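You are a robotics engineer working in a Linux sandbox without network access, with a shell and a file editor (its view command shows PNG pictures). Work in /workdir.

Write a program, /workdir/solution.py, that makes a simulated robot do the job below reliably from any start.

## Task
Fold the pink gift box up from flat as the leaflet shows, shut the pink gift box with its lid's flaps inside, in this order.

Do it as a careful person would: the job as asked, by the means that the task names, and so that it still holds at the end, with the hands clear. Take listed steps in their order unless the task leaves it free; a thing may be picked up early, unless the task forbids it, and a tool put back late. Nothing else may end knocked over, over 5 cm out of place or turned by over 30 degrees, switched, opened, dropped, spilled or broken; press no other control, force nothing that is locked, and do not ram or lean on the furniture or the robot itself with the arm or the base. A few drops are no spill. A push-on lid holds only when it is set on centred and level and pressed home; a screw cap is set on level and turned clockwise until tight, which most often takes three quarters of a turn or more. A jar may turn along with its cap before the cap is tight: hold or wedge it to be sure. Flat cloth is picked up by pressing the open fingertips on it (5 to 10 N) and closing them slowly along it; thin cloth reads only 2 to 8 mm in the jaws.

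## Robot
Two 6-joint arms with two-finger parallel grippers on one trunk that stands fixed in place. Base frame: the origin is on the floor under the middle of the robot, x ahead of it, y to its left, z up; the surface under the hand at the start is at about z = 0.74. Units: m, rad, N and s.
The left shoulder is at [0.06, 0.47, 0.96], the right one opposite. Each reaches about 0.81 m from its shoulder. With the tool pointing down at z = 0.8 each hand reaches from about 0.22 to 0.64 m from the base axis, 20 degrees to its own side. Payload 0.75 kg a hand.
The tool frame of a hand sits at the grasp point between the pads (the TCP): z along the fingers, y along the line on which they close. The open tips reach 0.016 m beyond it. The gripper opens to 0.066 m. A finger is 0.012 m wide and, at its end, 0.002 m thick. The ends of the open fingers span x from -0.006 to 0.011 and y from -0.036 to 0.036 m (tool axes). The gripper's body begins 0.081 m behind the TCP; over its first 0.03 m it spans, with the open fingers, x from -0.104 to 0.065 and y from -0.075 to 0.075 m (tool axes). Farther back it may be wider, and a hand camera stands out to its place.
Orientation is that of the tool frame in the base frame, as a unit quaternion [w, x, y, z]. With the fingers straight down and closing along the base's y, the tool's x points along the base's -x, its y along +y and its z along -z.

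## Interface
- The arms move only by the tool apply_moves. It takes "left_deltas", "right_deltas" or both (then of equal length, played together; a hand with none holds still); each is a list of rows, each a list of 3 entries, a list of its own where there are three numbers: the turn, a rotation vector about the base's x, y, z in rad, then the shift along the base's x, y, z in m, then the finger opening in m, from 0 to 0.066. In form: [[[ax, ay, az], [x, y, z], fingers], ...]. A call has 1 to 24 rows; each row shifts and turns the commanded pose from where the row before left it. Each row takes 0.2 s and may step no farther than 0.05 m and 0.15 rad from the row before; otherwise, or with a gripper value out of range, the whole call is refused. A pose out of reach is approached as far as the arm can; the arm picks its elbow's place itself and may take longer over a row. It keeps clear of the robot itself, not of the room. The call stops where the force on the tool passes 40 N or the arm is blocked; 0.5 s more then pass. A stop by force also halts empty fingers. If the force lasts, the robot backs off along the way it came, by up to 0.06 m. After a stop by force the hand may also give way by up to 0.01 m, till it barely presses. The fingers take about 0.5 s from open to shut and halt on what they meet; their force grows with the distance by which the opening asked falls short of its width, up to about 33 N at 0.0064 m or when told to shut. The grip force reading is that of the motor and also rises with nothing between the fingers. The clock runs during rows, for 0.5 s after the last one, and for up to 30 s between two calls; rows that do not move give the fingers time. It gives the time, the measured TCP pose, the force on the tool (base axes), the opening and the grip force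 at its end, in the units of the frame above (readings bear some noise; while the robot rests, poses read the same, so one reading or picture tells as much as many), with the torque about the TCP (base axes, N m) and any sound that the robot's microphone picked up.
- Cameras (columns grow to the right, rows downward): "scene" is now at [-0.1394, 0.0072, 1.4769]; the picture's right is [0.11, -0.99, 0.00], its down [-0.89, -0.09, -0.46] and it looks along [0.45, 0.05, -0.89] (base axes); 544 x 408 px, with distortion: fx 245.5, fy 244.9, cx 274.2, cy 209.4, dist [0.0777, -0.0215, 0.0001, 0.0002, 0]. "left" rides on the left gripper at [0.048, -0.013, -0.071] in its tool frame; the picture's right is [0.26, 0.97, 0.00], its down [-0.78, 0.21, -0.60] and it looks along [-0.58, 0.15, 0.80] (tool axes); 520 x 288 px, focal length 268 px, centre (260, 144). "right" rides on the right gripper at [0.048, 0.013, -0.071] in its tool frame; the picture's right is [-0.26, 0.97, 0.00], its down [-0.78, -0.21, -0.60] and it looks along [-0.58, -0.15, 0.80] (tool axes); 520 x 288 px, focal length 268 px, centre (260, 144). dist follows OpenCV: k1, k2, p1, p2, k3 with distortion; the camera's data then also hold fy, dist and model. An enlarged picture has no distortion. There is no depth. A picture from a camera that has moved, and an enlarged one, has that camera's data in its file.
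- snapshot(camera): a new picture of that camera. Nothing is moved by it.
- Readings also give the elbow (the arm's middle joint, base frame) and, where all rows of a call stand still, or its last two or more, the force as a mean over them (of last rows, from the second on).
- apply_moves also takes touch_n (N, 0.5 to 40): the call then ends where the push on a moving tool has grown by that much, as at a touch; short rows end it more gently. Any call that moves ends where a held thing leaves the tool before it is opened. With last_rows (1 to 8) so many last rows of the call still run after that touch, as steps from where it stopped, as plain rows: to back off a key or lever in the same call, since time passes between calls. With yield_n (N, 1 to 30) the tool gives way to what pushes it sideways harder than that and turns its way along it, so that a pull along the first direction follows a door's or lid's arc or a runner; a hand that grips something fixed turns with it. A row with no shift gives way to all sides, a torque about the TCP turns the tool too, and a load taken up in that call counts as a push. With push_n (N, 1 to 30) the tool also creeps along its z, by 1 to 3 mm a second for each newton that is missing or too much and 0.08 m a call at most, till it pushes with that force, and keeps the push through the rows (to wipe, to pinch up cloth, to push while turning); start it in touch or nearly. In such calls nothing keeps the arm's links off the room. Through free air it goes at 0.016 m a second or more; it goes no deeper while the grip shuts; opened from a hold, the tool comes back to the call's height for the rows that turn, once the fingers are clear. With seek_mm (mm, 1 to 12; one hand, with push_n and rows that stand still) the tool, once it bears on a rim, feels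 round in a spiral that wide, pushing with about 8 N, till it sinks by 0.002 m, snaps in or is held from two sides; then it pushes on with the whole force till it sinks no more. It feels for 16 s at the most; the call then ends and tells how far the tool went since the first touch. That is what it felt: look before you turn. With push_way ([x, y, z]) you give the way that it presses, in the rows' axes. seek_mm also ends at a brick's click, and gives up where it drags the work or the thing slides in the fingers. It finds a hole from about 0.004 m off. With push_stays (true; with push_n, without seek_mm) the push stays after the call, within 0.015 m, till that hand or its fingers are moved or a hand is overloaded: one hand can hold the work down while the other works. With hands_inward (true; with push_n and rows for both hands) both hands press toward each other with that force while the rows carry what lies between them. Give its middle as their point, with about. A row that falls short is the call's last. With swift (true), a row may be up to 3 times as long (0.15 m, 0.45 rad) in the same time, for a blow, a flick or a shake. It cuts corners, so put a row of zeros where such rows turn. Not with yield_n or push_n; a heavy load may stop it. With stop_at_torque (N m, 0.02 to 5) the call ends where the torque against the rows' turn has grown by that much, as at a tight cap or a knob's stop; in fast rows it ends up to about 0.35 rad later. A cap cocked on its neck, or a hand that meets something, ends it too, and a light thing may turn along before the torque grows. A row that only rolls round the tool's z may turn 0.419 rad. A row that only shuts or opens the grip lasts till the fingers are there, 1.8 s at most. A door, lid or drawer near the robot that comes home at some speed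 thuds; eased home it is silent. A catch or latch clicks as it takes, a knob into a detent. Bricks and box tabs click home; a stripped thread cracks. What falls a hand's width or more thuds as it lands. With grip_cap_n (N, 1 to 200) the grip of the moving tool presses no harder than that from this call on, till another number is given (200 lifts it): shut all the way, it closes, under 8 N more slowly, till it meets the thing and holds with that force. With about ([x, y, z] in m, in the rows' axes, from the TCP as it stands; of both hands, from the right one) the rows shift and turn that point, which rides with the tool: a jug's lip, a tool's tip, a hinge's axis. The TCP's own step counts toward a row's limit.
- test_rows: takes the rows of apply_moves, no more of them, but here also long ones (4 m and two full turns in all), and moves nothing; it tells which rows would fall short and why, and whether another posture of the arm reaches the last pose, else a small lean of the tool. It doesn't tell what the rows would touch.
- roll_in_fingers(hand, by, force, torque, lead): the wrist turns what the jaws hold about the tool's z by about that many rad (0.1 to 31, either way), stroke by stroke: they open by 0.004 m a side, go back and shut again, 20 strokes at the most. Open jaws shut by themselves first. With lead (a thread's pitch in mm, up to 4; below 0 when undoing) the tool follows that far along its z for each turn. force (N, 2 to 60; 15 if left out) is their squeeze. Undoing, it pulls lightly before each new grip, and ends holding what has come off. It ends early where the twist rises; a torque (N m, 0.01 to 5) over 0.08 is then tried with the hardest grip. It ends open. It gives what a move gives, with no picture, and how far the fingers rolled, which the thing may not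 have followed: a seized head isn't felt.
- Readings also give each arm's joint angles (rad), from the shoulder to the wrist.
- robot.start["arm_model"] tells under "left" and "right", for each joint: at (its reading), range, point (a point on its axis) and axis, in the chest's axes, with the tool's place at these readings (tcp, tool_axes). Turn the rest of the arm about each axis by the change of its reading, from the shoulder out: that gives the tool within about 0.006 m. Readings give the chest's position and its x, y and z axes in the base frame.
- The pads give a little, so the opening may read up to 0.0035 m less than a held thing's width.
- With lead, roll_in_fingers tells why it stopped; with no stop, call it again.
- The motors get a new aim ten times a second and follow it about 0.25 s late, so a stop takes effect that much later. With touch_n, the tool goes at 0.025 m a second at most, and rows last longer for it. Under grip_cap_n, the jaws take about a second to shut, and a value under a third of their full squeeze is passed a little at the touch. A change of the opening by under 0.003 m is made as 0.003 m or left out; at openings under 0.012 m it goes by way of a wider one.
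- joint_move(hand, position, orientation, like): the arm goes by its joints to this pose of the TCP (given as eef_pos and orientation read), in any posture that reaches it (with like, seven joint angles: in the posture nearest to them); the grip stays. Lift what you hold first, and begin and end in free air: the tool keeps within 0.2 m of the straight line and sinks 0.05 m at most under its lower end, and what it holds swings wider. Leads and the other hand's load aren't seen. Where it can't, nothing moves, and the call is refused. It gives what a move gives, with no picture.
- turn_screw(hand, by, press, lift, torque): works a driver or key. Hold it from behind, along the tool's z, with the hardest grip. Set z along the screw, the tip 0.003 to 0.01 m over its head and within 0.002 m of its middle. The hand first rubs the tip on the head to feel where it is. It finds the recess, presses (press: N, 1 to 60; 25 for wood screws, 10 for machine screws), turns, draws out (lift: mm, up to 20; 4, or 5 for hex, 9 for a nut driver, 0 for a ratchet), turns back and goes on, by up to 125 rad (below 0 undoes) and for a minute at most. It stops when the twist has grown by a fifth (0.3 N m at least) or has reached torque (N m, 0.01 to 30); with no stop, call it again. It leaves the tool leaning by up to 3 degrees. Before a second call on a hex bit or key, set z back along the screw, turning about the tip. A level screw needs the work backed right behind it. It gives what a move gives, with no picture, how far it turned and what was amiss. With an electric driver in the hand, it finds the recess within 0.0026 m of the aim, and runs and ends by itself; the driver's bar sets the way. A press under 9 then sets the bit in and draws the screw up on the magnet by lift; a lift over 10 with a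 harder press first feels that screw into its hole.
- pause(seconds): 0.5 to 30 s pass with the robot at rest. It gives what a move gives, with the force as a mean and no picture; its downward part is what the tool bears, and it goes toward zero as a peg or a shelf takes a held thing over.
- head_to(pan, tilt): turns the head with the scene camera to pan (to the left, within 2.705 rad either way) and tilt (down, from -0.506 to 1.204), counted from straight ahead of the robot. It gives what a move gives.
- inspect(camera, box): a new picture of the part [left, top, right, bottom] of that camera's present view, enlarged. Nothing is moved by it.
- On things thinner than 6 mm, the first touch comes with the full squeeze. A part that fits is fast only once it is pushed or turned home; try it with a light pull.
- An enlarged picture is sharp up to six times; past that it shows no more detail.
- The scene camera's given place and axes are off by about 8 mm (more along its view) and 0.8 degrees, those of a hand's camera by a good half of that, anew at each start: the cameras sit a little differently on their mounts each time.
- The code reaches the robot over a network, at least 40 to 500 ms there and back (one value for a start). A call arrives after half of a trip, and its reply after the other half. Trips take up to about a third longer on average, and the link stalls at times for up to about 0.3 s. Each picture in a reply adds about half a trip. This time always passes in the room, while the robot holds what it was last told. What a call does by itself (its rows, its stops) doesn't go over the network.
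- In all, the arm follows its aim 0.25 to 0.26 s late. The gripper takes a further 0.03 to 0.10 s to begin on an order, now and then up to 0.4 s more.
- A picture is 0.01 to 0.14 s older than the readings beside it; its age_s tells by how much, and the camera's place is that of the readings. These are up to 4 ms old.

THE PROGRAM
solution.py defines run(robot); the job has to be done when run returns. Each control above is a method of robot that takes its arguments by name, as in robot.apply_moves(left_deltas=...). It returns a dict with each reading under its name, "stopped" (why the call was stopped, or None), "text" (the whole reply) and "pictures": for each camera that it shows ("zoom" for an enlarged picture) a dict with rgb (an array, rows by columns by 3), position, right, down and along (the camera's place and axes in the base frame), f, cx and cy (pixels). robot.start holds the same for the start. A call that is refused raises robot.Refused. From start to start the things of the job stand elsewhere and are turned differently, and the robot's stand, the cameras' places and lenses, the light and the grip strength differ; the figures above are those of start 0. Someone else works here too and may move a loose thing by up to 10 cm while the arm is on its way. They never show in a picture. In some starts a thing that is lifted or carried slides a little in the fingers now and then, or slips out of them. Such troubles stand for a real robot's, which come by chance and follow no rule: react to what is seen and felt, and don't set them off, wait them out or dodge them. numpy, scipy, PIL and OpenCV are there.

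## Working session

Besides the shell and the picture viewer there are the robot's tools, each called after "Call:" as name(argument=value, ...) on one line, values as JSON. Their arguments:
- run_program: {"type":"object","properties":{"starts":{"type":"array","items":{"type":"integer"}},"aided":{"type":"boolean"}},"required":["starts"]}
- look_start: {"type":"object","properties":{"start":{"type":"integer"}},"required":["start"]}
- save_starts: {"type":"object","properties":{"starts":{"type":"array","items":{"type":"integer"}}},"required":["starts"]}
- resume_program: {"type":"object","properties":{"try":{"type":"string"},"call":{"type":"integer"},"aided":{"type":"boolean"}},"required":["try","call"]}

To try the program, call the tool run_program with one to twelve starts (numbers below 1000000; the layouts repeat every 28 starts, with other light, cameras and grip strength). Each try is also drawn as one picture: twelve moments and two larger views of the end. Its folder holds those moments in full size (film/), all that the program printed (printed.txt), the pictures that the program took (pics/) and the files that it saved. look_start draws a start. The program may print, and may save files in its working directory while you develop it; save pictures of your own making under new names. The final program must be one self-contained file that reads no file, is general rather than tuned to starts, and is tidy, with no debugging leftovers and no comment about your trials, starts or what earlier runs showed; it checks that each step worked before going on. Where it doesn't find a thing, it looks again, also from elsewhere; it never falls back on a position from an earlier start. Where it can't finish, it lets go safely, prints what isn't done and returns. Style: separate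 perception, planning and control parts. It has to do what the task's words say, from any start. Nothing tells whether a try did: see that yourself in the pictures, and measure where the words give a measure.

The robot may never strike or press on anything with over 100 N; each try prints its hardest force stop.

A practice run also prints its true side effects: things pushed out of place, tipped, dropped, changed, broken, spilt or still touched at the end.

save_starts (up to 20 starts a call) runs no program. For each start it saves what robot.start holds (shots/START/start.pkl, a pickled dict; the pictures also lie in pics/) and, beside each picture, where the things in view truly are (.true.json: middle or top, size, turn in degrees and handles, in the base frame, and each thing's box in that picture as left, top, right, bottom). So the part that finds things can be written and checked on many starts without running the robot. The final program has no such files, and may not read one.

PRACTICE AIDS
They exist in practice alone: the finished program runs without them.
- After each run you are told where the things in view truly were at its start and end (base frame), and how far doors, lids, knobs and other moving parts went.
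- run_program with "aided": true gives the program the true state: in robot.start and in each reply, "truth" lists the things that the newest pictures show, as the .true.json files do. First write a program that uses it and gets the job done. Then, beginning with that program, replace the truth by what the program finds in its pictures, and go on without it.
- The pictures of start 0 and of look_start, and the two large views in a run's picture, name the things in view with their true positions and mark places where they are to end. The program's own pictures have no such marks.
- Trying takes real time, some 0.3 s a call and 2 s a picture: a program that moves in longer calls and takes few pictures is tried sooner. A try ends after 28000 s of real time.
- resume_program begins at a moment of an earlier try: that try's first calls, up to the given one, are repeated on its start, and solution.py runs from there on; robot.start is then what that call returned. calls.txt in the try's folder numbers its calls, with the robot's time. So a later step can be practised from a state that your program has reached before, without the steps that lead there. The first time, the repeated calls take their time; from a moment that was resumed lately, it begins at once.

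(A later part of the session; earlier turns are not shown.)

```bash
cd /workdir; cat src/d_control.py; cat src/c_planning.py
```

```text
# ======================================================================== control

PLAY = np.array([0.17, 0.86, 0.40, 0, 0, 0])  # by which friction holds each joint back
STIFFNESS = np.array([1050, 5240, 4010, 1050, 1750, 350])  # N mm per degree
EMPTY = 0.7  # jaws that read less hold nothing


class Arm:
    """Turns true joint angles into the robot's rows, making up for the joints' offsets, sag and friction."""

    def __init__(self, hand, reply):
        self.hand, self.offsets, self.sag, self.opening = hand, np.zeros(6), np.zeros(6), OPEN
        self.firm = self.holding = False
        self.read(reply)
        self.start_from_rest()

    def read(self, reply):
        w, *xyz = reply[self.hand + '_orientation']
        tool = Frame(np.array(reply[self.hand + '_eef_pos']) * 1000, Rotation.from_quat([*xyz, w]).as_matrix())
        joints = np.degrees(reply[self.hand + '_joint angles'])[[0, 1, 3, 4, 5, 6]]
        self.motors = joints_for(self.hand, tool, joints * np.where([1, 0, 0, 1, 0, 1], -SIDE[self.hand], 1))
        self.width = reply[self.hand + '_gripper_width'] * 1000

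    def start_from_rest(self):
        """The robot now takes the measured pose for the commanded one."""
        self.command, self.goal = self.motors, self.motors + self.offsets
        self.way, self.push, self.pushing = np.zeros(6), ZERO, ZERO

    def fall_short(self):
        """The robot has not taken up the last rows: go on from where the arm stands."""
        self.command = self.motors - self.sag + PLAY * self.way

    def set_offsets(self, offsets):
        self.goal, self.offsets = self.goal + offsets - self.offsets, offsets

    def pose_at(self, joints):
        tool = tool_frame(self.hand, joints)
        return Pose(tool(TIP), tool.axes, self.opening)

    @property
    def aim(self):
        return self.pose_at(self.goal)

    @property
    def pose(self):
        return self.pose_at(self.motors + self.offsets)

    def learn_sag(self):
        """Near a straight wrist the two rolls can't be told apart, so the forearm's is given little of it."""
        self.sag = self.motors - self.command + PLAY * self.way
        excess = self.sag[3] - np.clip(self.sag[3], -0.6, 0.6)
        self.sag += excess * np.array([0, 0, 0, -1, 0, cos(self.motors[4])])

    def row(self, goal, opening):
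        """The turn, shift and opening that lead on to these joint angles, pushing with self.push."""
        frames = arm_frames(self.hand, goal)
        torques = [np.cross(frames[-1](TIP) - frame.origin, self.push) @ frame.axes @ axis
                   for frame, (axis, _) in zip(frames, JOINTS)]
        wanted = goal - self.offsets - self.sag + torques / STIFFNESS
        gap = wanted - self.command + PLAY * self.way
        self.way = np.where(np.abs(gap) > 0.07, np.sign(gap), self.way) * (not self.firm)
        before, self.command = tool_frame(self.hand, self.command), wanted + PLAY * self.way
        after = tool_frame(self.hand, self.command)
        self.goal, self.opening, self.pushing = goal, float(np.clip(opening, 0, OPEN)), self.push
        return to_vector(after.axes @ before.axes.T), after.origin - before.origin, self.opening


def rows_between(start, end, step, swing):
    return max(1, int(np.ceil(max(length(end.tip - start.tip) / step,
                                  length(to_vector(end.axes @ start.axes.T)) / swing) - 1e-6)))


def part_way(start, end, share):
    return Pose(start.tip + (end.tip - start.tip) * share,
                from_vector(to_vector(end.axes @ start.axes.T) * share) @ start.axes, end.opening)


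def reach_for(hand, pose, near=None):
    """The joint angles for a pose, or for one a little nearer where the arm can't stretch so far."""
    inward = (SHOULDER[hand] - pose.tip) * [1, 1, 0]
    for short in range(13):
        joints = joints_for(hand, pose.shifted(inward / length(inward) * short).tool, near)
        if np.all(joints > LOWEST) and np.all(joints < HIGHEST):
            return joints
    raise Mishap('a pose is out of reach')


class Motion:
    """Moves the arms through poses given in the robot's base frame."""

    def __init__(self, robot):
        self.robot, self.clicks = robot, 0
        self.arms = {hand: Arm(hand, robot.start) for hand in HANDS}

    def follow(self, paths, step=35, swing=6.3, lag=0, **options):
        """Straight lines through each arm's poses, in step with each other; the jaws follow so many rows late."""
        count = max(map(len, paths.values()))
        paths = {arm: [arm.aim, *path] + [path[-1]] * (count - len(path)) for arm, path in paths.items()}
        tracks = {arm: [(arm.goal, arm.opening)] for arm in paths}
        for k in range(count):
            rows = max(rows_between(path[k], path[k + 1], step, swing) for path in paths.values())
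            for arm, path in paths.items():
                for row in range(1, rows + 1):
                    pose = part_way(path[k], path[k + 1], row / rows)
                    tracks[arm].append((reach_for(arm.hand, pose, tracks[arm][-1][0]), pose.opening))
        self.play({arm: [(track[min(k, len(track) - 1)][0], track[max(k - lag, 0)][1])
                         for k in range(1, len(track) + lag)] for arm, track in tracks.items()}, **options)

    def swing(self, goals):
        """By the joints to a pose for each arm, with the fingertips never lower than on the straight way."""
        ends = {arm: reach_for(arm.hand, pose) for arm, pose in goals.items()}
        rows = max(max(int(np.abs(ends[arm] - arm.goal).max() / 7), rows_between(arm.aim, pose, 35, 6.3))
                   for arm, pose in goals.items())
        tracks = {arm: [] for arm in goals}
        for arm, goal in goals.items():
            for share in np.linspace(0, 1, rows + 1)[1:]:
                joints = arm.goal + (ends[arm] - arm.goal) * share
                pose = arm.pose_at(joints)
                dip = max(part_way(arm.aim, goal, share).tip[2] - pose.tip[2], 0)
                tracks[arm].append((joints_for(arm.hand, pose.raised(dip).tool, joints), goal.opening))
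        self.play(tracks, dwell=1, free=True)

    def play(self, tracks, dwell=0, free=False):
        """Send tracks of joint angles and openings, then dwell for some rows. free: they end in free air."""
        moved, count = list(tracks), max(map(len, tracks.values()))
        for arm in self.arms.values():
            if arm not in tracks and np.any(arm.push != arm.pushing):
                tracks[arm] = [(arm.goal, arm.opening)] * count
        pending, stops = [{arm: track[min(k, count - 1)] for arm, track in tracks.items()}
                          for k in range(count + dwell)], 0
        while pending:
            done, stopped = self.send(pending[:18])
            pending, stops = pending[done:], stops + bool(stopped)
            if any(arm.holding and arm.width < EMPTY for arm in tracks):
                raise Mishap('the card slipped out of the fingers')
            if stopped and ('left the tool' not in stopped or stops > 6):
                raise Mishap('a move was ' + stopped.split(' (the readings')[0])
        if free:
            for arm in moved:
                arm.learn_sag()

    def send(self, steps):
        """Send steps as rows; gives how many of them were done, and why the robot stopped, if it did."""
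        rows, owners = {arm.hand + '_deltas': [] for arm in steps[0]}, []
        for k, step in enumerate(steps):
            jump = max(np.abs(goal - arm.goal).max() for arm, (goal, _) in step.items())
            moves = {arm.hand + '_deltas': arm.row(*target) for arm, target in step.items()}
            parts = 1 + int(max(max(length(spin) / 8.4, length(shift) / 49, jump / 11)
                                for spin, shift, _ in moves.values()))
            owners += [k] * parts
            for name, (spin, shift, opening) in moves.items():
                rows[name] += [[np.radians(spin / parts).tolist(), (shift / parts / 1000).tolist(), opening / 1000]] * parts
        for first in range(0, len(owners), 24):
            try:
                reply = self.robot.apply_moves(**{name: part[first:first + 24] for name, part in rows.items()})
            except self.robot.Refused as refusal:
                for arm in steps[0]:
                    arm.fall_short()
                    arm.goal = arm.motors + arm.offsets
                raise Mishap(f'a move was refused ({refusal})')
            self.clicks += reply['text'].count('click')
            for arm in self.arms.values():
                arm.read(reply)
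                if re.search(arm.hand + ' hand.*short by 0.0*[1-9]', reply['text']):
                    arm.fall_short()
            if reply['stopped']:
                for arm in steps[0]:
                    push = arm.push
                    arm.start_from_rest()
                    arm.push = push
                row = re.search(r'stopped in row (\d+)', reply['text'])
                return owners[min(first + (int(row.group(1)) if row else 1), len(owners)) - 1], reply['stopped']
        return len(steps), None


# ======================================================================== planning

LID, FRONT = 1, -1  # the two ends of the box, and the hands that work at them
NEAR, FAR = -1, 1
FLANKS = {NEAR: 'near', FAR: 'far'}
ENDS = {FRONT: 'front', LID: 'back'}
RAKE = {NEAR: 18, FAR: 5}
SLANTS = range(0, 51, 5)
DOWN = np.diag([-1.0, 1.0, -1.0])
MID = CARD / 2
SHUT_WALL = 87  # the back wall's angle once the lid's wings have hooked in behind the ears
SPRUNG = 70  # a bend at the front wall's top that shows it has been rolled in before


class Pose(namedtuple('Pose', 'tip axes opening')):
    """A hand: the point midway between its fingertips, the tool's axes and the jaws' opening."""

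    def shifted(self, by):
        return self._replace(tip=self.tip + by)

    def raised(self, by):
        return self.shifted(UP * by)

    def opened(self, opening):
        return self._replace(opening=opening)

    def carried(self, frame):
        return Pose(frame(self.tip), frame.axes @ self.axes * [1, frame.handedness, 1], self.opening)

    @property
    def tool(self):
        return Frame(self.tip - self.axes @ TIP, self.axes)


def lean(toward, tilt, roll=0):
    """Tool axes: the fingers lean by tilt from straight down toward a heading; unrolled, the jaws are level."""
    return turn(UP, toward) @ turn(EY, -tilt) @ DOWN @ turn(UP, roll)


def finger_at(point, axes, opening, way):
    """The pose that has, of the two fingertips, the one farther along this way at the point."""
    return Pose(point - np.sign(axes[:, 1] @ way) * axes[:, 1] * opening / 2, axes, opening)


def resting_on(point, axes, overlap=0):
    """Shut fingers whose lower edge rests on a point, so far behind their tips."""
    downward = -np.sign(round(axes[2, 0], 3)) * axes[:, 0]
    return Pose(point + axes[:, 2] * overlap - downward * (TIP_HALF_WIDTH + 0.1 * overlap), axes, 0.0)


def trunk_room(arm, pose):
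    return tool_frame(arm.hand, joints_for(arm.hand, pose.tool) - arm.offsets)(HAND_BODY)[:, 0].min() - TRUNK


def elbow_room(arm, poses):
    """The least margin, over these poses, from the joints' limits, a straight wrist, the table and the trunk."""
    joints, room = None, np.inf
    for pose in poses:
        joints = joints_for(arm.hand, pose.tool, joints)
        room = min(room, 2 * (67 - joints[1]), joints[2] - 29, joints[4] - 10, 115 - joints[4],
                   160 - abs(joints[3]), 160 - abs(joints[5]),
                   pose.tool(HAND_BODY)[:, 2].min() - TABLE_Z - 12, trunk_room(arm, pose) + 3)
    return room


def first_in_reach(arm, place, options, plan):
    """The first option whose planned poses leave the arm room enough, else the one that leaves most."""
    best = []
    for option in options:
        best.append((elbow_room(arm, [pose.carried(place) for pose in plan(option)]), option))
        if best[-1][0] > 6:
            break
    return max(best, key=lambda entry: entry[0])[1]


def on_edge(toward, tilt, flank=FAR):
    """Leaning tool axes with one finger above the other, and the long side of the hand's body toward a flank."""
    return min((lean(toward, tilt, roll) for roll in (90, -90)), key=lambda axes: flank * axes[0, 0])


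def leans(toward, tilt, flank):
    """Tool axes for a pressing hand, the wished-for ones first; with a flank, on edge toward it."""
    options = [(swing, other) for swing in range(-40, 41, 10) for other in range(15, 51, 5)]
    return [on_edge(toward + swing, other, flank) if flank else lean(toward + swing, other)
            for swing, other in sorted(options, key=lambda option: abs(option[0]) / 2 + abs(option[1] - tilt))]


def polar(radius, angle, behind=0.0):
    """In a crease's cross-section (outward, up): a point of a panel at this angle, or so far behind it."""
    return np.array([radius * cos(angle) + behind * sin(angle), radius * sin(angle) - behind * cos(angle)])


class Crease(namedtuple('Crease', 'name hinge out width toward slant rake', defaults=(0, 0, 18))):
    """A spot on a crease at which a hand works, with its jaws across the crease.

    out: the way in which the panel lies when flat. The fingers lean along the crease, toward a
    heading, by slant. A tilt above zero tips the hand's body inward, over the box; to scoop the
    panel up, it is tipped outward by rake.
    """

    def at(self, spot):
        return self.hinge + self.out * spot[0] + UP * spot[1]

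    def axes(self, tilt):
        return turn(np.cross(self.out, UP), tilt) @ lean(self.toward, self.slant)

    def outer_finger(self, spot, tilt, opening):
        return finger_at(self.at(spot), self.axes(tilt), opening, self.out)

    def inner_finger(self, spot, tilt, opening=0.0):
        return finger_at(self.at(spot), self.axes(tilt), opening, -self.out)

    def behind_edge(self, angle, tilt, depth, gap, opening=OPEN):
        """The outer finger a gap outside the panel's edge, its tip so deep below that edge."""
        return self.outer_finger(polar(self.width, angle) + polar(-depth, 90 + tilt, MID + gap), tilt, opening)

    def grip(self, angle):
        return Pose(self.at(polar(18, angle)), self.axes(angle - 90), 0.0)

    def clamp(self, angle, pin=-42, depth=9):
        """The inner fingertip pins the card inside the crease; the outer finger holds the panel at this angle."""
        span = polar(self.width, angle, MID) - (pin, MID)
        opening = np.sqrt(max(span @ span - depth ** 2, 0))
        tilt = heading(span) - heading((opening, depth))
        if angle > 90 + tilt:
            span = polar(self.width - depth, angle, MID) - (pin, MID)
            tilt, opening = heading(span), length(span)
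        return self.inner_finger((pin, MID), tilt, min(opening - 2, OPEN))

    def slants(self, choices=SLANTS):
        return [self._replace(slant=slant) for slant in sorted(choices, key=lambda slant: abs(slant - self.slant))]


def side_crease(flank, y, hand):
    hinge = np.array([flank * HALF_X, y, MID])
    return Crease(FLANKS[flank] + ' side', hinge, flank * EX, 43.5, -90 * hand, 20, RAKE[flank])


def side_holds(flank, y, hand, slant=20):
    """Ways to hold an upright side wall; the more the hand leans, the higher it grips, to clear the box's end."""
    gap = EAR_Y - hand * y
    return [crease._replace(hinge=crease.at((0, np.clip(52 - gap * cos(crease.slant) / sin(crease.slant + 1), 0, 12))))
            for crease in side_crease(flank, y, hand)._replace(slant=slant).slants()]


def wing_crease(flank, y, hand):
    hinge = np.array([flank * LID_X, y, MID])
    return Crease(FLANKS[flank] + ' wing', hinge, flank * EX, 35.4, -90 * hand, 20, RAKE[flank])


def front_crease(x, y=-HALF_Y):
    return Crease('front wall', np.array([x, y, MID]), -EY, WALL)


FLAP_CREASE = Crease('flap', np.array([-58, LID_END, MID]), EY, FLAP)


def scoop_way(crease, start):
    """The poses that scoop a panel up with the outer finger: beside it, raising it, and closing on it."""
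    tilt, angles = -crease.rake, np.linspace(start, 70, 8)
    upright = 90 + 0.8 * tilt
    if start < 14:
        depths, gap = crease.rake * (0.89 - angles / 360), 3.7 + 0.35 * crease.rake
    else:
        depths, gap = np.full(8, min(crease.width * sin(start) - 4.5, 16)), 10
    return (crease.behind_edge(start, tilt, depths[0], gap),
            [crease.behind_edge(angle, tilt, depth, -2) for angle, depth in zip(angles, depths)],
            [crease.behind_edge(upright, upright - 90, 17, 0, opening) for opening in (OPEN, 50, 35, 20, 8)]
            + [crease.grip(upright)])


def hoist_way(crease, top):
    """Gripping a near panel, lift the card so that it tips over about the matching far crease."""
    span = 2 * abs(crease.hinge[0])
    return [crease.grip(90).shifted(span * np.array([1 - cos(angle), 0, sin(angle)]))
            for angle in np.linspace(0, top, 7)]


def ear_grip(flank, end, angle, flip):
    """The grip on an ear at this angle to its side wall, which is tipped outward a little as the ear goes round."""
    along = np.array([-flank * sin(angle), end * cos(angle), 0])
    across = flip * np.array([flank * cos(angle), end * sin(angle), 0])
    tipped = turn(EY, flank * 9 * abs(sin(angle)) ** 0.7)
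    return Pose(np.array([flank * HALF_X, end * EAR_Y, 0]) + tipped @ (UP * 22 + along * 34),
                tipped @ np.c_[np.cross(across, -UP), across, -UP], 0.0)


def front_push(crease, wall, bend, tilt, opening):
    """The inner fingertip behind the inner wall, for this angle of the front wall and this bend at its top."""
    return crease.inner_finger(polar(WALL, wall) + polar(35, wall + bend, MID), tilt, opening)


def front_way(crease, start, bend):
    """The poses that push the front wall upright, that bend its top over the ears, and that begin to roll it down.

    The inner finger pushes behind the inner wall; if that is bent away already, the outer one takes the front wall.
    """
    def outside(wall, tilt, opening):
        return crease.outer_finger(polar(30, wall, MID), tilt, opening)

    walls = np.linspace(start, 90, 4)
    if bend > SPRUNG:
        return ([outside(wall, -35, OPEN) for wall in walls], [outside(90, -35, 44), roll_over(crease, 34, 51, -27, 2)],
                [outside(92, -30, 42), outside(92, -10, 38), roll_over(crease, 32, 22, -6, -1)])
    bend = max(bend, 0)
    return ([front_push(crease, wall, bend, -30, 55) for wall in walls],
            [front_push(crease, 90, angle, -27, 55) for angle in np.linspace(bend, 78, 4)[1:]]
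            + [front_push(crease, 89, 80, -27, 55)],
            [roll_over(crease, 37, 33, -22, 6), roll_over(crease, 32, 22, -16, 2)])


def roll_over(crease, inward, up, tilt, gap):
    """The inner fingertip at a spot on the inner wall, the outer one a gap off the front wall."""
    return crease.inner_finger((-inward, up), tilt, min((inward + MID + gap) / cos(tilt), OPEN))


def wall_top():
    """Shut fingers that rest on the finished front wall."""
    return resting_on(np.array([0, -HALF_Y + 8, WALL + CARD]), lean(90, 50, 180), overlap=12)


def lid_point(wall, slope, along, above=MID):
    """A point over the lid's outer face; slope is the sum of the back wall's and the lid's angles."""
    y, z = polar(WALL, wall) + polar(along, slope, above)
    return np.array([0, HALF_Y + y, MID + z])


PROP = np.array([0, HALF_Y + MID, 27.5])


def under_lid(y, z):
    """The upper finger of the hand behind the box at this spot, the lower one clear of the table."""
    opening = np.clip((z - 58.5) * 2 / sin(70), 0, OPEN)
    return finger_at(np.array([0, y, z]), on_edge(-90, 70), opening, UP)


def lid_prop(tilt):
    """The lower finger against the upright back wall; the less the tilt, the farther the upper one bends the lid."""
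    return finger_at(PROP, on_edge(-90, tilt), OPEN, -UP)


def flap_pinch(wall, slope, flap, radius=25):
    """One fingertip on the lid close to its end, the other on the flap."""
    upper = lid_point(wall, slope, LID_LENGTH - 20)
    span = upper - lid_point(wall, slope, LID_LENGTH, 0) - np.r_[0, polar(radius, slope + flap, MID)]
    return finger_at(upper, on_edge(90, heading(span[1:])), min(length(span), OPEN), EY)


def lid_press(slope, tilt=5, opening=52):
    """One fingertip on the lid close to its end, the other beyond that end."""
    return finger_at(lid_point(SHUT_WALL, slope, LID_LENGTH - 20), on_edge(90, tilt), opening, EY)


def calibration_poses(hand):
    """Poses over the blank that tell the errors of an arm's joints apart."""
    side = SIDE[hand]
    return [Pose(np.array([x, side * y, TABLE_Z + z]), lean(-side * toward, tilt, side * roll), OPEN)
            for x, y, z, toward, tilt, roll in ((370, 170, 90, 0, 0, 0), (450, 130, 80, 0, -25, 0),
                                                (500, 70, 90, 90, 30, 0), (400, 120, 90, 90, 0, 0),
                                                (390, 20, 90, 90, 40, 0), (380, 100, 90, 90, 30, 90),
                                                (400, 30, 110, 90, 50, 180), (370, 130, 120, 90, 60, 100))]
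```

```bash
cd /workdir; cat src/a_geometry.py; cat dev/mk; cat dev/wrap.py
```

```text
"""Folds a flat mailer box up with two arms and shuts its lid.

Lengths are in mm, angles in degrees and forces in N. Moves are planned in the box's own axes.
"""
import re
from collections import Counter, namedtuple
from contextlib import suppress
from itertools import product

import cv2
import numpy as np
from scipy.ndimage import map_coordinates
from scipy.optimize import least_squares
from scipy.spatial.transform import Rotation

# ======================================================================== geometry

EX, EY, UP = np.eye(3)
ZERO = np.zeros(3)
TABLE_Z = 740.0


class Mishap(Exception):
    """Something did not go as planned; the step under way has to start over."""


def sin(degrees):
    return np.sin(np.radians(degrees))


def cos(degrees):
    return np.cos(np.radians(degrees))


def heading(v):
    return np.degrees(np.arctan2(v[1], v[0]))


def length(v):
    return float(np.linalg.norm(v))


def turn(axis, degrees):
    """Rotation matrix about a unit axis."""
    x, y, z = axis
    k = np.array([[0, -z, y], [z, 0, -x], [-y, x, 0]])
    return np.eye(3) + sin(degrees) * k + (1 - cos(degrees)) * k @ k


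def to_vector(rotation):
    return np.degrees(Rotation.from_matrix(rotation).as_rotvec())


def from_vector(vector):
    return Rotation.from_rotvec(np.radians(vector)).as_matrix()


class Frame:
    """A rigid placement. Calling it maps a point from its own axes to those it stands in."""

    def __init__(self, origin=ZERO, axes=np.eye(3)):
        self.origin, self.axes = np.array(origin, float), np.array(axes, float)

    @classmethod
    def level(cls, origin, yaw):
        return cls(origin, turn(UP, yaw))

    @classmethod
    def about(cls, point, axis, degrees):
        rotation = turn(axis, degrees)
        return cls(point - rotation @ point, rotation)

    def __call__(self, point):
        return np.asarray(point, float) @ self.axes.T + self.origin

    def __matmul__(self, other):
        return Frame(self(other.origin), self.axes @ other.axes)

    def inverse(self):
        return Frame(-self.origin @ self.axes, self.axes.T)

    @property
    def yaw(self):
        return heading(self.axes[:, 0])

    @property
    def handedness(self):
        return 1 if np.linalg.det(self.axes) > 0 else -1


# ======================================================================== the blank
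# Box axes: origin under the middle of the base, Y toward the lid, X away from the robot. Where the
# lid lies to the robot's right, these axes are mirrored and the hands swap their parts.

CARD = 3.0
HALF_X, HALF_Y, WALL = 91.5, 76.6, 43.0
EAR_Y, LID_X, LID_LENGTH, FLAP = 73.2, 87.0, 143.1, 35.0
LID_START = HALF_Y + WALL
LID_END = LID_START + LID_LENGTH


class Panel:
    """A convex piece of card. Its outline, on the flat blank, begins with its own crease."""

    def __init__(self, name, parent, outline, creases=(0,)):
        self.name, self.parent = name, parent
        corners = np.c_[np.array(outline, float), np.zeros(len(outline))]
        sides = np.roll(corners, -1, 0) - corners
        ways = sides / np.linalg.norm(sides, axis=1)[:, None]
        normals = np.cross(ways, UP)
        normals *= np.sign(normals[0] @ (corners[0] - corners.mean(0)))
        self.hinge, self.axis = corners[0] + UP * CARD / 2, np.cross(UP, normals[0])
        self.planes = np.vstack([normals, UP, -UP])
        self.offsets = np.r_[(normals * corners).sum(1), CARD, 0]
        self.pink = np.array([k in creases for k in range(len(corners))] + [True, True])
        marks = [(corner + side * (k + 0.5) / n + UP * z, way)
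                 for corner, side, way in zip(corners, sides, ways)
                 for n in [max(1, round(length(side) / 5))] for k in range(n) for z in (0, CARD)]
        self.marks, self.ways = (np.array(column) for column in zip(*marks))


def blank_panels():
    def band(x0, y0, x1, y1):
        return [(-x0, y0), (x0, y0), (x1, y1), (-x1, y1)]

    panels = [
        Panel('base', None, band(HALF_X, -HALF_Y, HALF_X, HALF_Y), (0, 1, 2, 3)),
        Panel('front wall', 'base', band(93.3, -HALF_Y, 93.3, -119.6), (0, 2)),
        Panel('wall top', 'front wall', band(89.3, -119.6, 89.3, -126.4), (0, 2)),
        Panel('inner wall', 'wall top', band(89.3, -126.4, 86.5, -167.3)),
        Panel('back wall', 'base', band(92, HALF_Y, 92, LID_START), (0, 2)),
        Panel('lid', 'back wall', band(LID_X, LID_START, LID_X, LID_END), (0, 1, 2, 3)),
        Panel('flap', 'lid', band(82.2, LID_END, 70.6, LID_END + FLAP))]
    for which, sign in (('near', -1), ('far', 1)):
        def placed(*outline):
            return [(sign * x, y) for x, y in outline]

        side = which + ' side'
        panels += [
            Panel(side, 'base', placed((HALF_X, -EAR_Y), (HALF_X, EAR_Y), (135, EAR_Y),
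                                       (135, -EAR_Y)), (0, 1, 3)),
            Panel(which + ' front ear', side, placed((94.8, -EAR_Y), (133.2, -EAR_Y), (133.2, -109),
                                                     (123.3, -128.8), (94.8, -128.8))),
            Panel(which + ' back ear', side, placed((94.8, EAR_Y), (133.2, EAR_Y), (133.2, 104.5),
                                                    (123.3, 124), (94.8, 124))),
            Panel(which + ' tab', 'inner wall', placed((33, -167.3), (68.5, -167.3), (65.5, -170.3),
                                                       (35.5, -170.3))),
            Panel(which + ' wing', 'lid', placed((LID_X, 126.8), (LID_X, 256.5), (122.4, 243), (122.4, 163),
                                                 (108, 140), (101.6, 133), (94, 128)))]
    return panels


PANELS = blank_panels()
FLAT = {panel.name: 0.0 for panel in PANELS}


def unfold(folds):
    """The frame of each panel in the box's axes, for these crease angles."""
    frames = {None: Frame()}
    for panel in PANELS:
        frames[panel.name] = frames[panel.parent] @ Frame.about(panel.hinge, panel.axis, folds[panel.name])
    return frames


# ======================================================================== the arms

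LEFT, RIGHT = HANDS = 'left', 'right'
SIDE = {LEFT: 1, RIGHT: -1}
SHOULDER = {hand: np.array([60, 470 * SIDE[hand], 960.0]) for hand in HANDS}
UPPER_ARM, FOREARM, WRIST_TO_TOOL = np.array([59.55, 0, 300]), 300.0, 199.8
JOINTS = ((UP, ZERO), (EY, UPPER_ARM), (EY, UP * FOREARM), (UP, ZERO), (EY, ZERO), (UP, UP * WRIST_TO_TOOL))
LOWEST = np.array([-174, -103, 15, -171, -103, -171])
HIGHEST = np.array([174, 69, 177, 171, 124, 171])
TIP = np.array([3.5, 0, 16])  # the middle of the fingertips, in the tool's axes
TIP_HALF_WIDTH, OPEN = 4.9, 66.0
HAND_BODY = np.array([(x, side * y, z) for x, y in ((-104, 22), (0, 75), (65, 28)) for side in (-1, 1)
                      for z in (-81, -111)])
TRUNK = 177.0  # the robot lets no part of a hand come nearer than this x


def arm_frames(hand, joints):
    """A frame at each joint, from the shoulder out, and last that of the tool."""
    frames = [Frame(SHOULDER[hand])]
    for (axis, link), angle in zip(JOINTS, joints):
        rotation = turn(axis, angle)
        frames.append(frames[-1] @ Frame(rotation @ link, rotation))
    return frames


def tool_frame(hand, joints):
    return arm_frames(hand, joints)[-1]


def joints_for(hand, tool, near=None):
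    """The joint angles for a tool frame: nearest to those given, else in the usual posture."""
    wrist = tool(-UP * WRIST_TO_TOOL) - SHOULDER[hand]
    upper, crook = length(UPPER_ARM), heading(UPPER_ARM[[2, 0]])
    cosine = (wrist @ wrist - upper ** 2 - FOREARM ** 2) / (2 * upper * FOREARM)
    elbow = np.degrees(np.arccos(np.clip(cosine, -1, 1)))
    pitch = heading((wrist[2], length(wrist[:2]))) - heading((upper + FOREARM * cos(elbow), FOREARM * sin(elbow)))
    rest = (turn(UP, heading(wrist)) @ turn(EY, pitch + elbow)).T @ tool.axes
    joints = np.array([heading(wrist), pitch - crook, elbow + crook, heading(rest[:, 2]),
                       heading((rest[2, 2], length(rest[:2, 2]))), heading((-rest[2, 0], rest[2, 1]))])
    if near is None:
        return joints
    flipped = joints * [1, 1, 1, 1, -1, 1] + [0, 0, 0, 180, 0, 180]
    return near + min(((option - near + 180) % 360 - 180 for option in (joints, flipped)), key=length)
#!/usr/bin/env python3
"""mk [final] [until=..] [watch=a,b] [from=RUN:START:CALL,...]"""
import sys,glob,pickle,shutil,time
a=dict(x.split('=') if '=' in x else (x,1) for x in sys.argv[1:]); s=''.join(open(f).read() for f in sorted(glob.glob('/workdir/src/*.py')))
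shutil.copytree('/workdir/src',time.strftime('/workdir/dev/bak/%d_%H%M%S'))
if 'final' not in a:
    S=[]
    for spec in filter(None,a.get('from','').split(',')):
        r,i,n=map(int,spec.split(':')); L=pickle.load(open(f'/workdir/runs/{r:03d}_start{i}/log.pkl','rb')); e=[e for e in L if e['n']==n][0]
        prev=[x['r'] for x in L if x['n']<=n and 'left_eef_pos' in x['r']][-1]
        S.append((n,e['check'],prev,list(map(float,e['pic']['position']))))
    s+=f"\nSTATES={S!r}\nUNTIL={a.get('until')!r}\nWATCH={[w for w in a.get('watch','').split(',') if w]!r}\n"+open('/workdir/dev/wrap.py').read()+(open('/workdir/dev/'+a['x']).read() if 'x' in a else '')
compile(s,'solution.py','exec'); open('/workdir/solution.py','w').write(s)


# ---------------- dev wrapper
import pickle, base64, time, traceback, zlib
np.set_printoptions(precision=1,suppress=True,linewidth=200)
AB=lambda n:''.join(w[0] for w in n.split()).upper() if ' ' in n else n
class Stop(BaseException): pass
class Spy:
    def __init__(s,robot,n): s.robot,s.n,s.log,s.start,s.Refused,s.t,s.job=robot,n,[],robot.start,robot.Refused,0,None; s.truth={}; s.fresh={}; s.out=open('out.txt','w'); s.task=''
    def say(s,*a): print(s.n,*a,file=s.out,flush=True)
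    def __getattr__(s,name):
        def call(**k):
            r=getattr(s.robot,name)(**k); s.n+=1; s.t=r.get('t',s.t); e=dict(n=s.n,name=name,task=s.task,r={a:b for a,b in r.items() if a not in('pictures','text')})
            if name in('snapshot','inspect'):
                s.fresh={x['name'][13:].strip():x for x in r.get('truth') or [] if x['name'].startswith('pink gift box')}; s.truth.update(s.fresh)
                p=dict(next(iter(r['pictures'].values()))); p['rgb']=cv2.imencode('.jpg',p['rgb'][...,::-1],[cv2.IMWRITE_JPEG_QUALITY,96,cv2.IMWRITE_JPEG_SAMPLING_FACTOR,cv2.IMWRITE_JPEG_SAMPLING_FACTOR_444])[1]; e['pic']=p; e['cam']=k['camera']; e['true']=s.state()
                if s.job: e['belief']=(s.job.place.origin,s.job.place.axes,dict(s.job.folds),list(s.job.doubtful))
            else:
                e['r'].pop('truth',None)
                for l in r['text'].split('\n'):
                    if any(w in l for w in ('reach','sound','heard','click','stopp','short','block','thud')) and 'left the tool' not in l: s.say('!!',l.replace('out of reach, approached as far as the arm can','').replace('(the readings are from after the stop); the commanded pose is now the measured one','')[:130])
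            s.log.append(e); return r
        return call
    def state(s):
        t=s.truth
        if '' not in t or 'left side' not in t or 'right side' not in t: return None
        piv=lambda n:np.array(t[n]['pivot'][:2])*1000; sw=piv('left side')[0]>piv('right side')[0]; f={}
        for n,x in t.items():
            if 'now' in x: f[n.replace('left','far' if sw else 'near').replace('right','near' if sw else 'far').replace('lid ','')]=x['now']
        d=(piv('right side')-piv('left side'))*(-1 if sw else 1)
        return (*(np.array(t['']['centre'][:2])*1000),heading(d),t[''].get('tilt',0)),f
def plain(o):
    if isinstance(o,Frame): return ('F',o.origin.tolist(),o.axes.tolist())
    if isinstance(o,np.ndarray): return ('A',o.tolist())
    if isinstance(o,dict): return {k:plain(v) for k,v in o.items()}
    return o.item() if isinstance(o,np.generic) else o
def fancy(o):
    if isinstance(o,tuple) and o and o[0]=='F': return Frame(o[1],o[2])
    if isinstance(o,tuple) and o and o[0]=='A': return np.array(o[1])
    if isinstance(o,dict): return {k:fancy(v) for k,v in o.items()}
    return o
class DevJob(Job):
    depth=0
    def dump(s):
        w=s.eyes.whole
        return plain(dict(job={k:v for k,v in s.__dict__.items() if k not in('eyes','motion','arms','spy','watch')},arms={h:dict(a.__dict__) for h,a in s.motion.arms.items()},clicks=s.motion.clicks,head=s.eyes.head,mounts=s.eyes.mounts,whole=w and dict(size=w.rgb.shape,focal=w.focal,centre=w.centre,camera=w.camera),bias=getattr(s.spy,'bias',None) if 'bias' in s.spy.__dict__ else None))
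    def load(s,d):
        d=fancy(d); s.motion.clicks=d.get('clicks',2*d['job'].pop('locked',0)); s.__dict__.update(d['job']); s.eyes.head,s.eyes.mounts=d['head'],d['mounts']; w=d['whole']; s.eyes.whole=Picture(np.zeros(w['size'],np.uint8),w['focal'],w['centre'],w['camera']); s.spy.bias=d['bias']
        for h,a in s.motion.arms.items(): a.__dict__.update(d['arms'][h]); s.arms[SIDE[h]*s.place.handedness]=a
    def next_step(s):
        step=super().next_step(); spy=s.spy
        if spy.log: spy.log[-1]['check']=s.dump()
        pickle.dump(spy.log,open('log.pkl','wb'))
        spy.count=spy.__dict__.get('count',0)+1
        if step and UNTIL and (spy.count>int(UNTIL) if UNTIL.isdigit() else UNTIL in step[0]): raise Stop
        spy.task=step[0] if step else 'end'; spy.say('==',spy.task,'t=%.0f'%spy.t); return step
    def compare(s,tag,folds=True):
        st=s.spy.state()
        if st is None: return s.spy.say(tag,'%.0f %.0f %.1f'%(*s.place.origin[:2],s.place.yaw),{AB(k):round(v) for k,v in s.folds.items() if abs(v)>4} if folds else '')
        (x,y,yaw,tilt),f=st; true=Frame.level((x,y,740),yaw); mine=Frame.level((*s.place.origin[:2],740),s.place.yaw)
        if s.spy.__dict__.get('bias') is None: s.spy.bias=true@mine.inverse()
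        e=true.inverse()@s.spy.bias@mine; bad=max(abs(e.origin[0]),abs(e.origin[1]),abs(e.yaw)*2.5)>2.5; last=s.spy.__dict__.setdefault('last',dict(FLAT))
        if folds or bad: s.spy.say(tag,'%.0f %.0f %.1f'%(x,y,yaw),'tilt %s'%tilt if tilt else '','ERR %.0f %.0f %.1f'%(*e.origin[:2],e.yaw) if bad else '',*[f'{AB(n)}={v:.0f}'+(f'(saw {s.folds[n]:.0f})' if abs(v-s.folds[n])>4 else '') for n,v in f.items() if folds and (abs(v-last[n])>2.5 or abs(v-s.folds[n])>4)])
        if folds: last.update(f)
    def read_creases(s,hands):
        s.depth=1
        try: super().read_creases(hands)
        finally: s.depth=0; s.compare(' seen')
    def track(s):
        v=super().track()
        if not s.depth: s.compare(' track',False)
        return v
    def calibrate(s):
        super().calibrate(); s.spy.say('cal',*[a.offsets for a in s.motion.arms.values()],'edge %.0f'%s.edge,'%.0f %.0f'%tuple(s.place.origin[:2]))
    def retreat(s):
        import sys; s.spy.say('MISHAP',str(sys.exc_info()[1])[:90],'/'.join(f'{f.name}:{f.lineno}' for f in traceback.extract_tb(sys.exc_info()[2])[1:4])); s.peek(); super().retreat()
    def retreat0(s): Job.retreat(s)
    def peek(s,*a):
        s.eyes.box(s.place,s.folds); st=s.spy.state(); last=s.spy.__dict__.get('last',FLAT)
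        if st and 'roll' in s.spy.task and st[1].get('inner wall',0)>80:
            p,q,r=np.cumsum([st[1][n] for n in('front wall','wall top','inner wall')]); a+=('off %.1f z %.2f tilt %s'%(-(43*cos(p)+6.8*cos(q)+43.9*cos(r)),1.5+43*sin(p)+6.8*sin(q)+43.9*sin(r),st[0][3]),); last=st[1]
        s.spy.say('  .',*a,*(['%.0f %.0f %.0f'%st[0][:3]]+[f'{AB(n)}={v:.0f}' for n,v in st[1].items() if abs(v-last[n])>2.5] if st else []),*[f"{'L' if h>0 else 'F'}{s.pose(h).tip.round()}e{(s.pose(h).tip-s.aim(h).tip).round()}w{s.arms[h].width:.0f}".replace('.','').replace('  ',' ') for h in s.arms if s.aim(h).tip[2]<125])
    def together(s,paths,**k):
        super().together(paths,**k)
        if any(w in s.spy.task for w in WATCH) and not k.get('free'):
            import sys; f=sys._getframe(1)
            while f.f_code.co_name in('go','together'): f=f.f_back
            if f.f_code.co_name not in('come','steer','hold_down','let_go','retreat'): s.peek(f.f_code.co_name[:6])
def run(robot):
    STATE=min(STATES,key=lambda x:min(length(np.array(x[3])-p['position']) for p in robot.start['pictures'].values())) if STATES else None
    spy=Spy(robot,STATE[0] if STATE else 0)
    if STATE: spy.start=STATE[2]
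    job=DevJob(spy); job.spy=spy; spy.job=job
    if STATE: job.load(STATE[1])
    try: spy.say("UNDONE", job.work())
    except Stop: pass
    except Exception: spy.say(traceback.format_exc())
    finally: spy.say('end t=%.0f'%spy.t); pickle.dump(spy.log,open('log.pkl','wb'))
```

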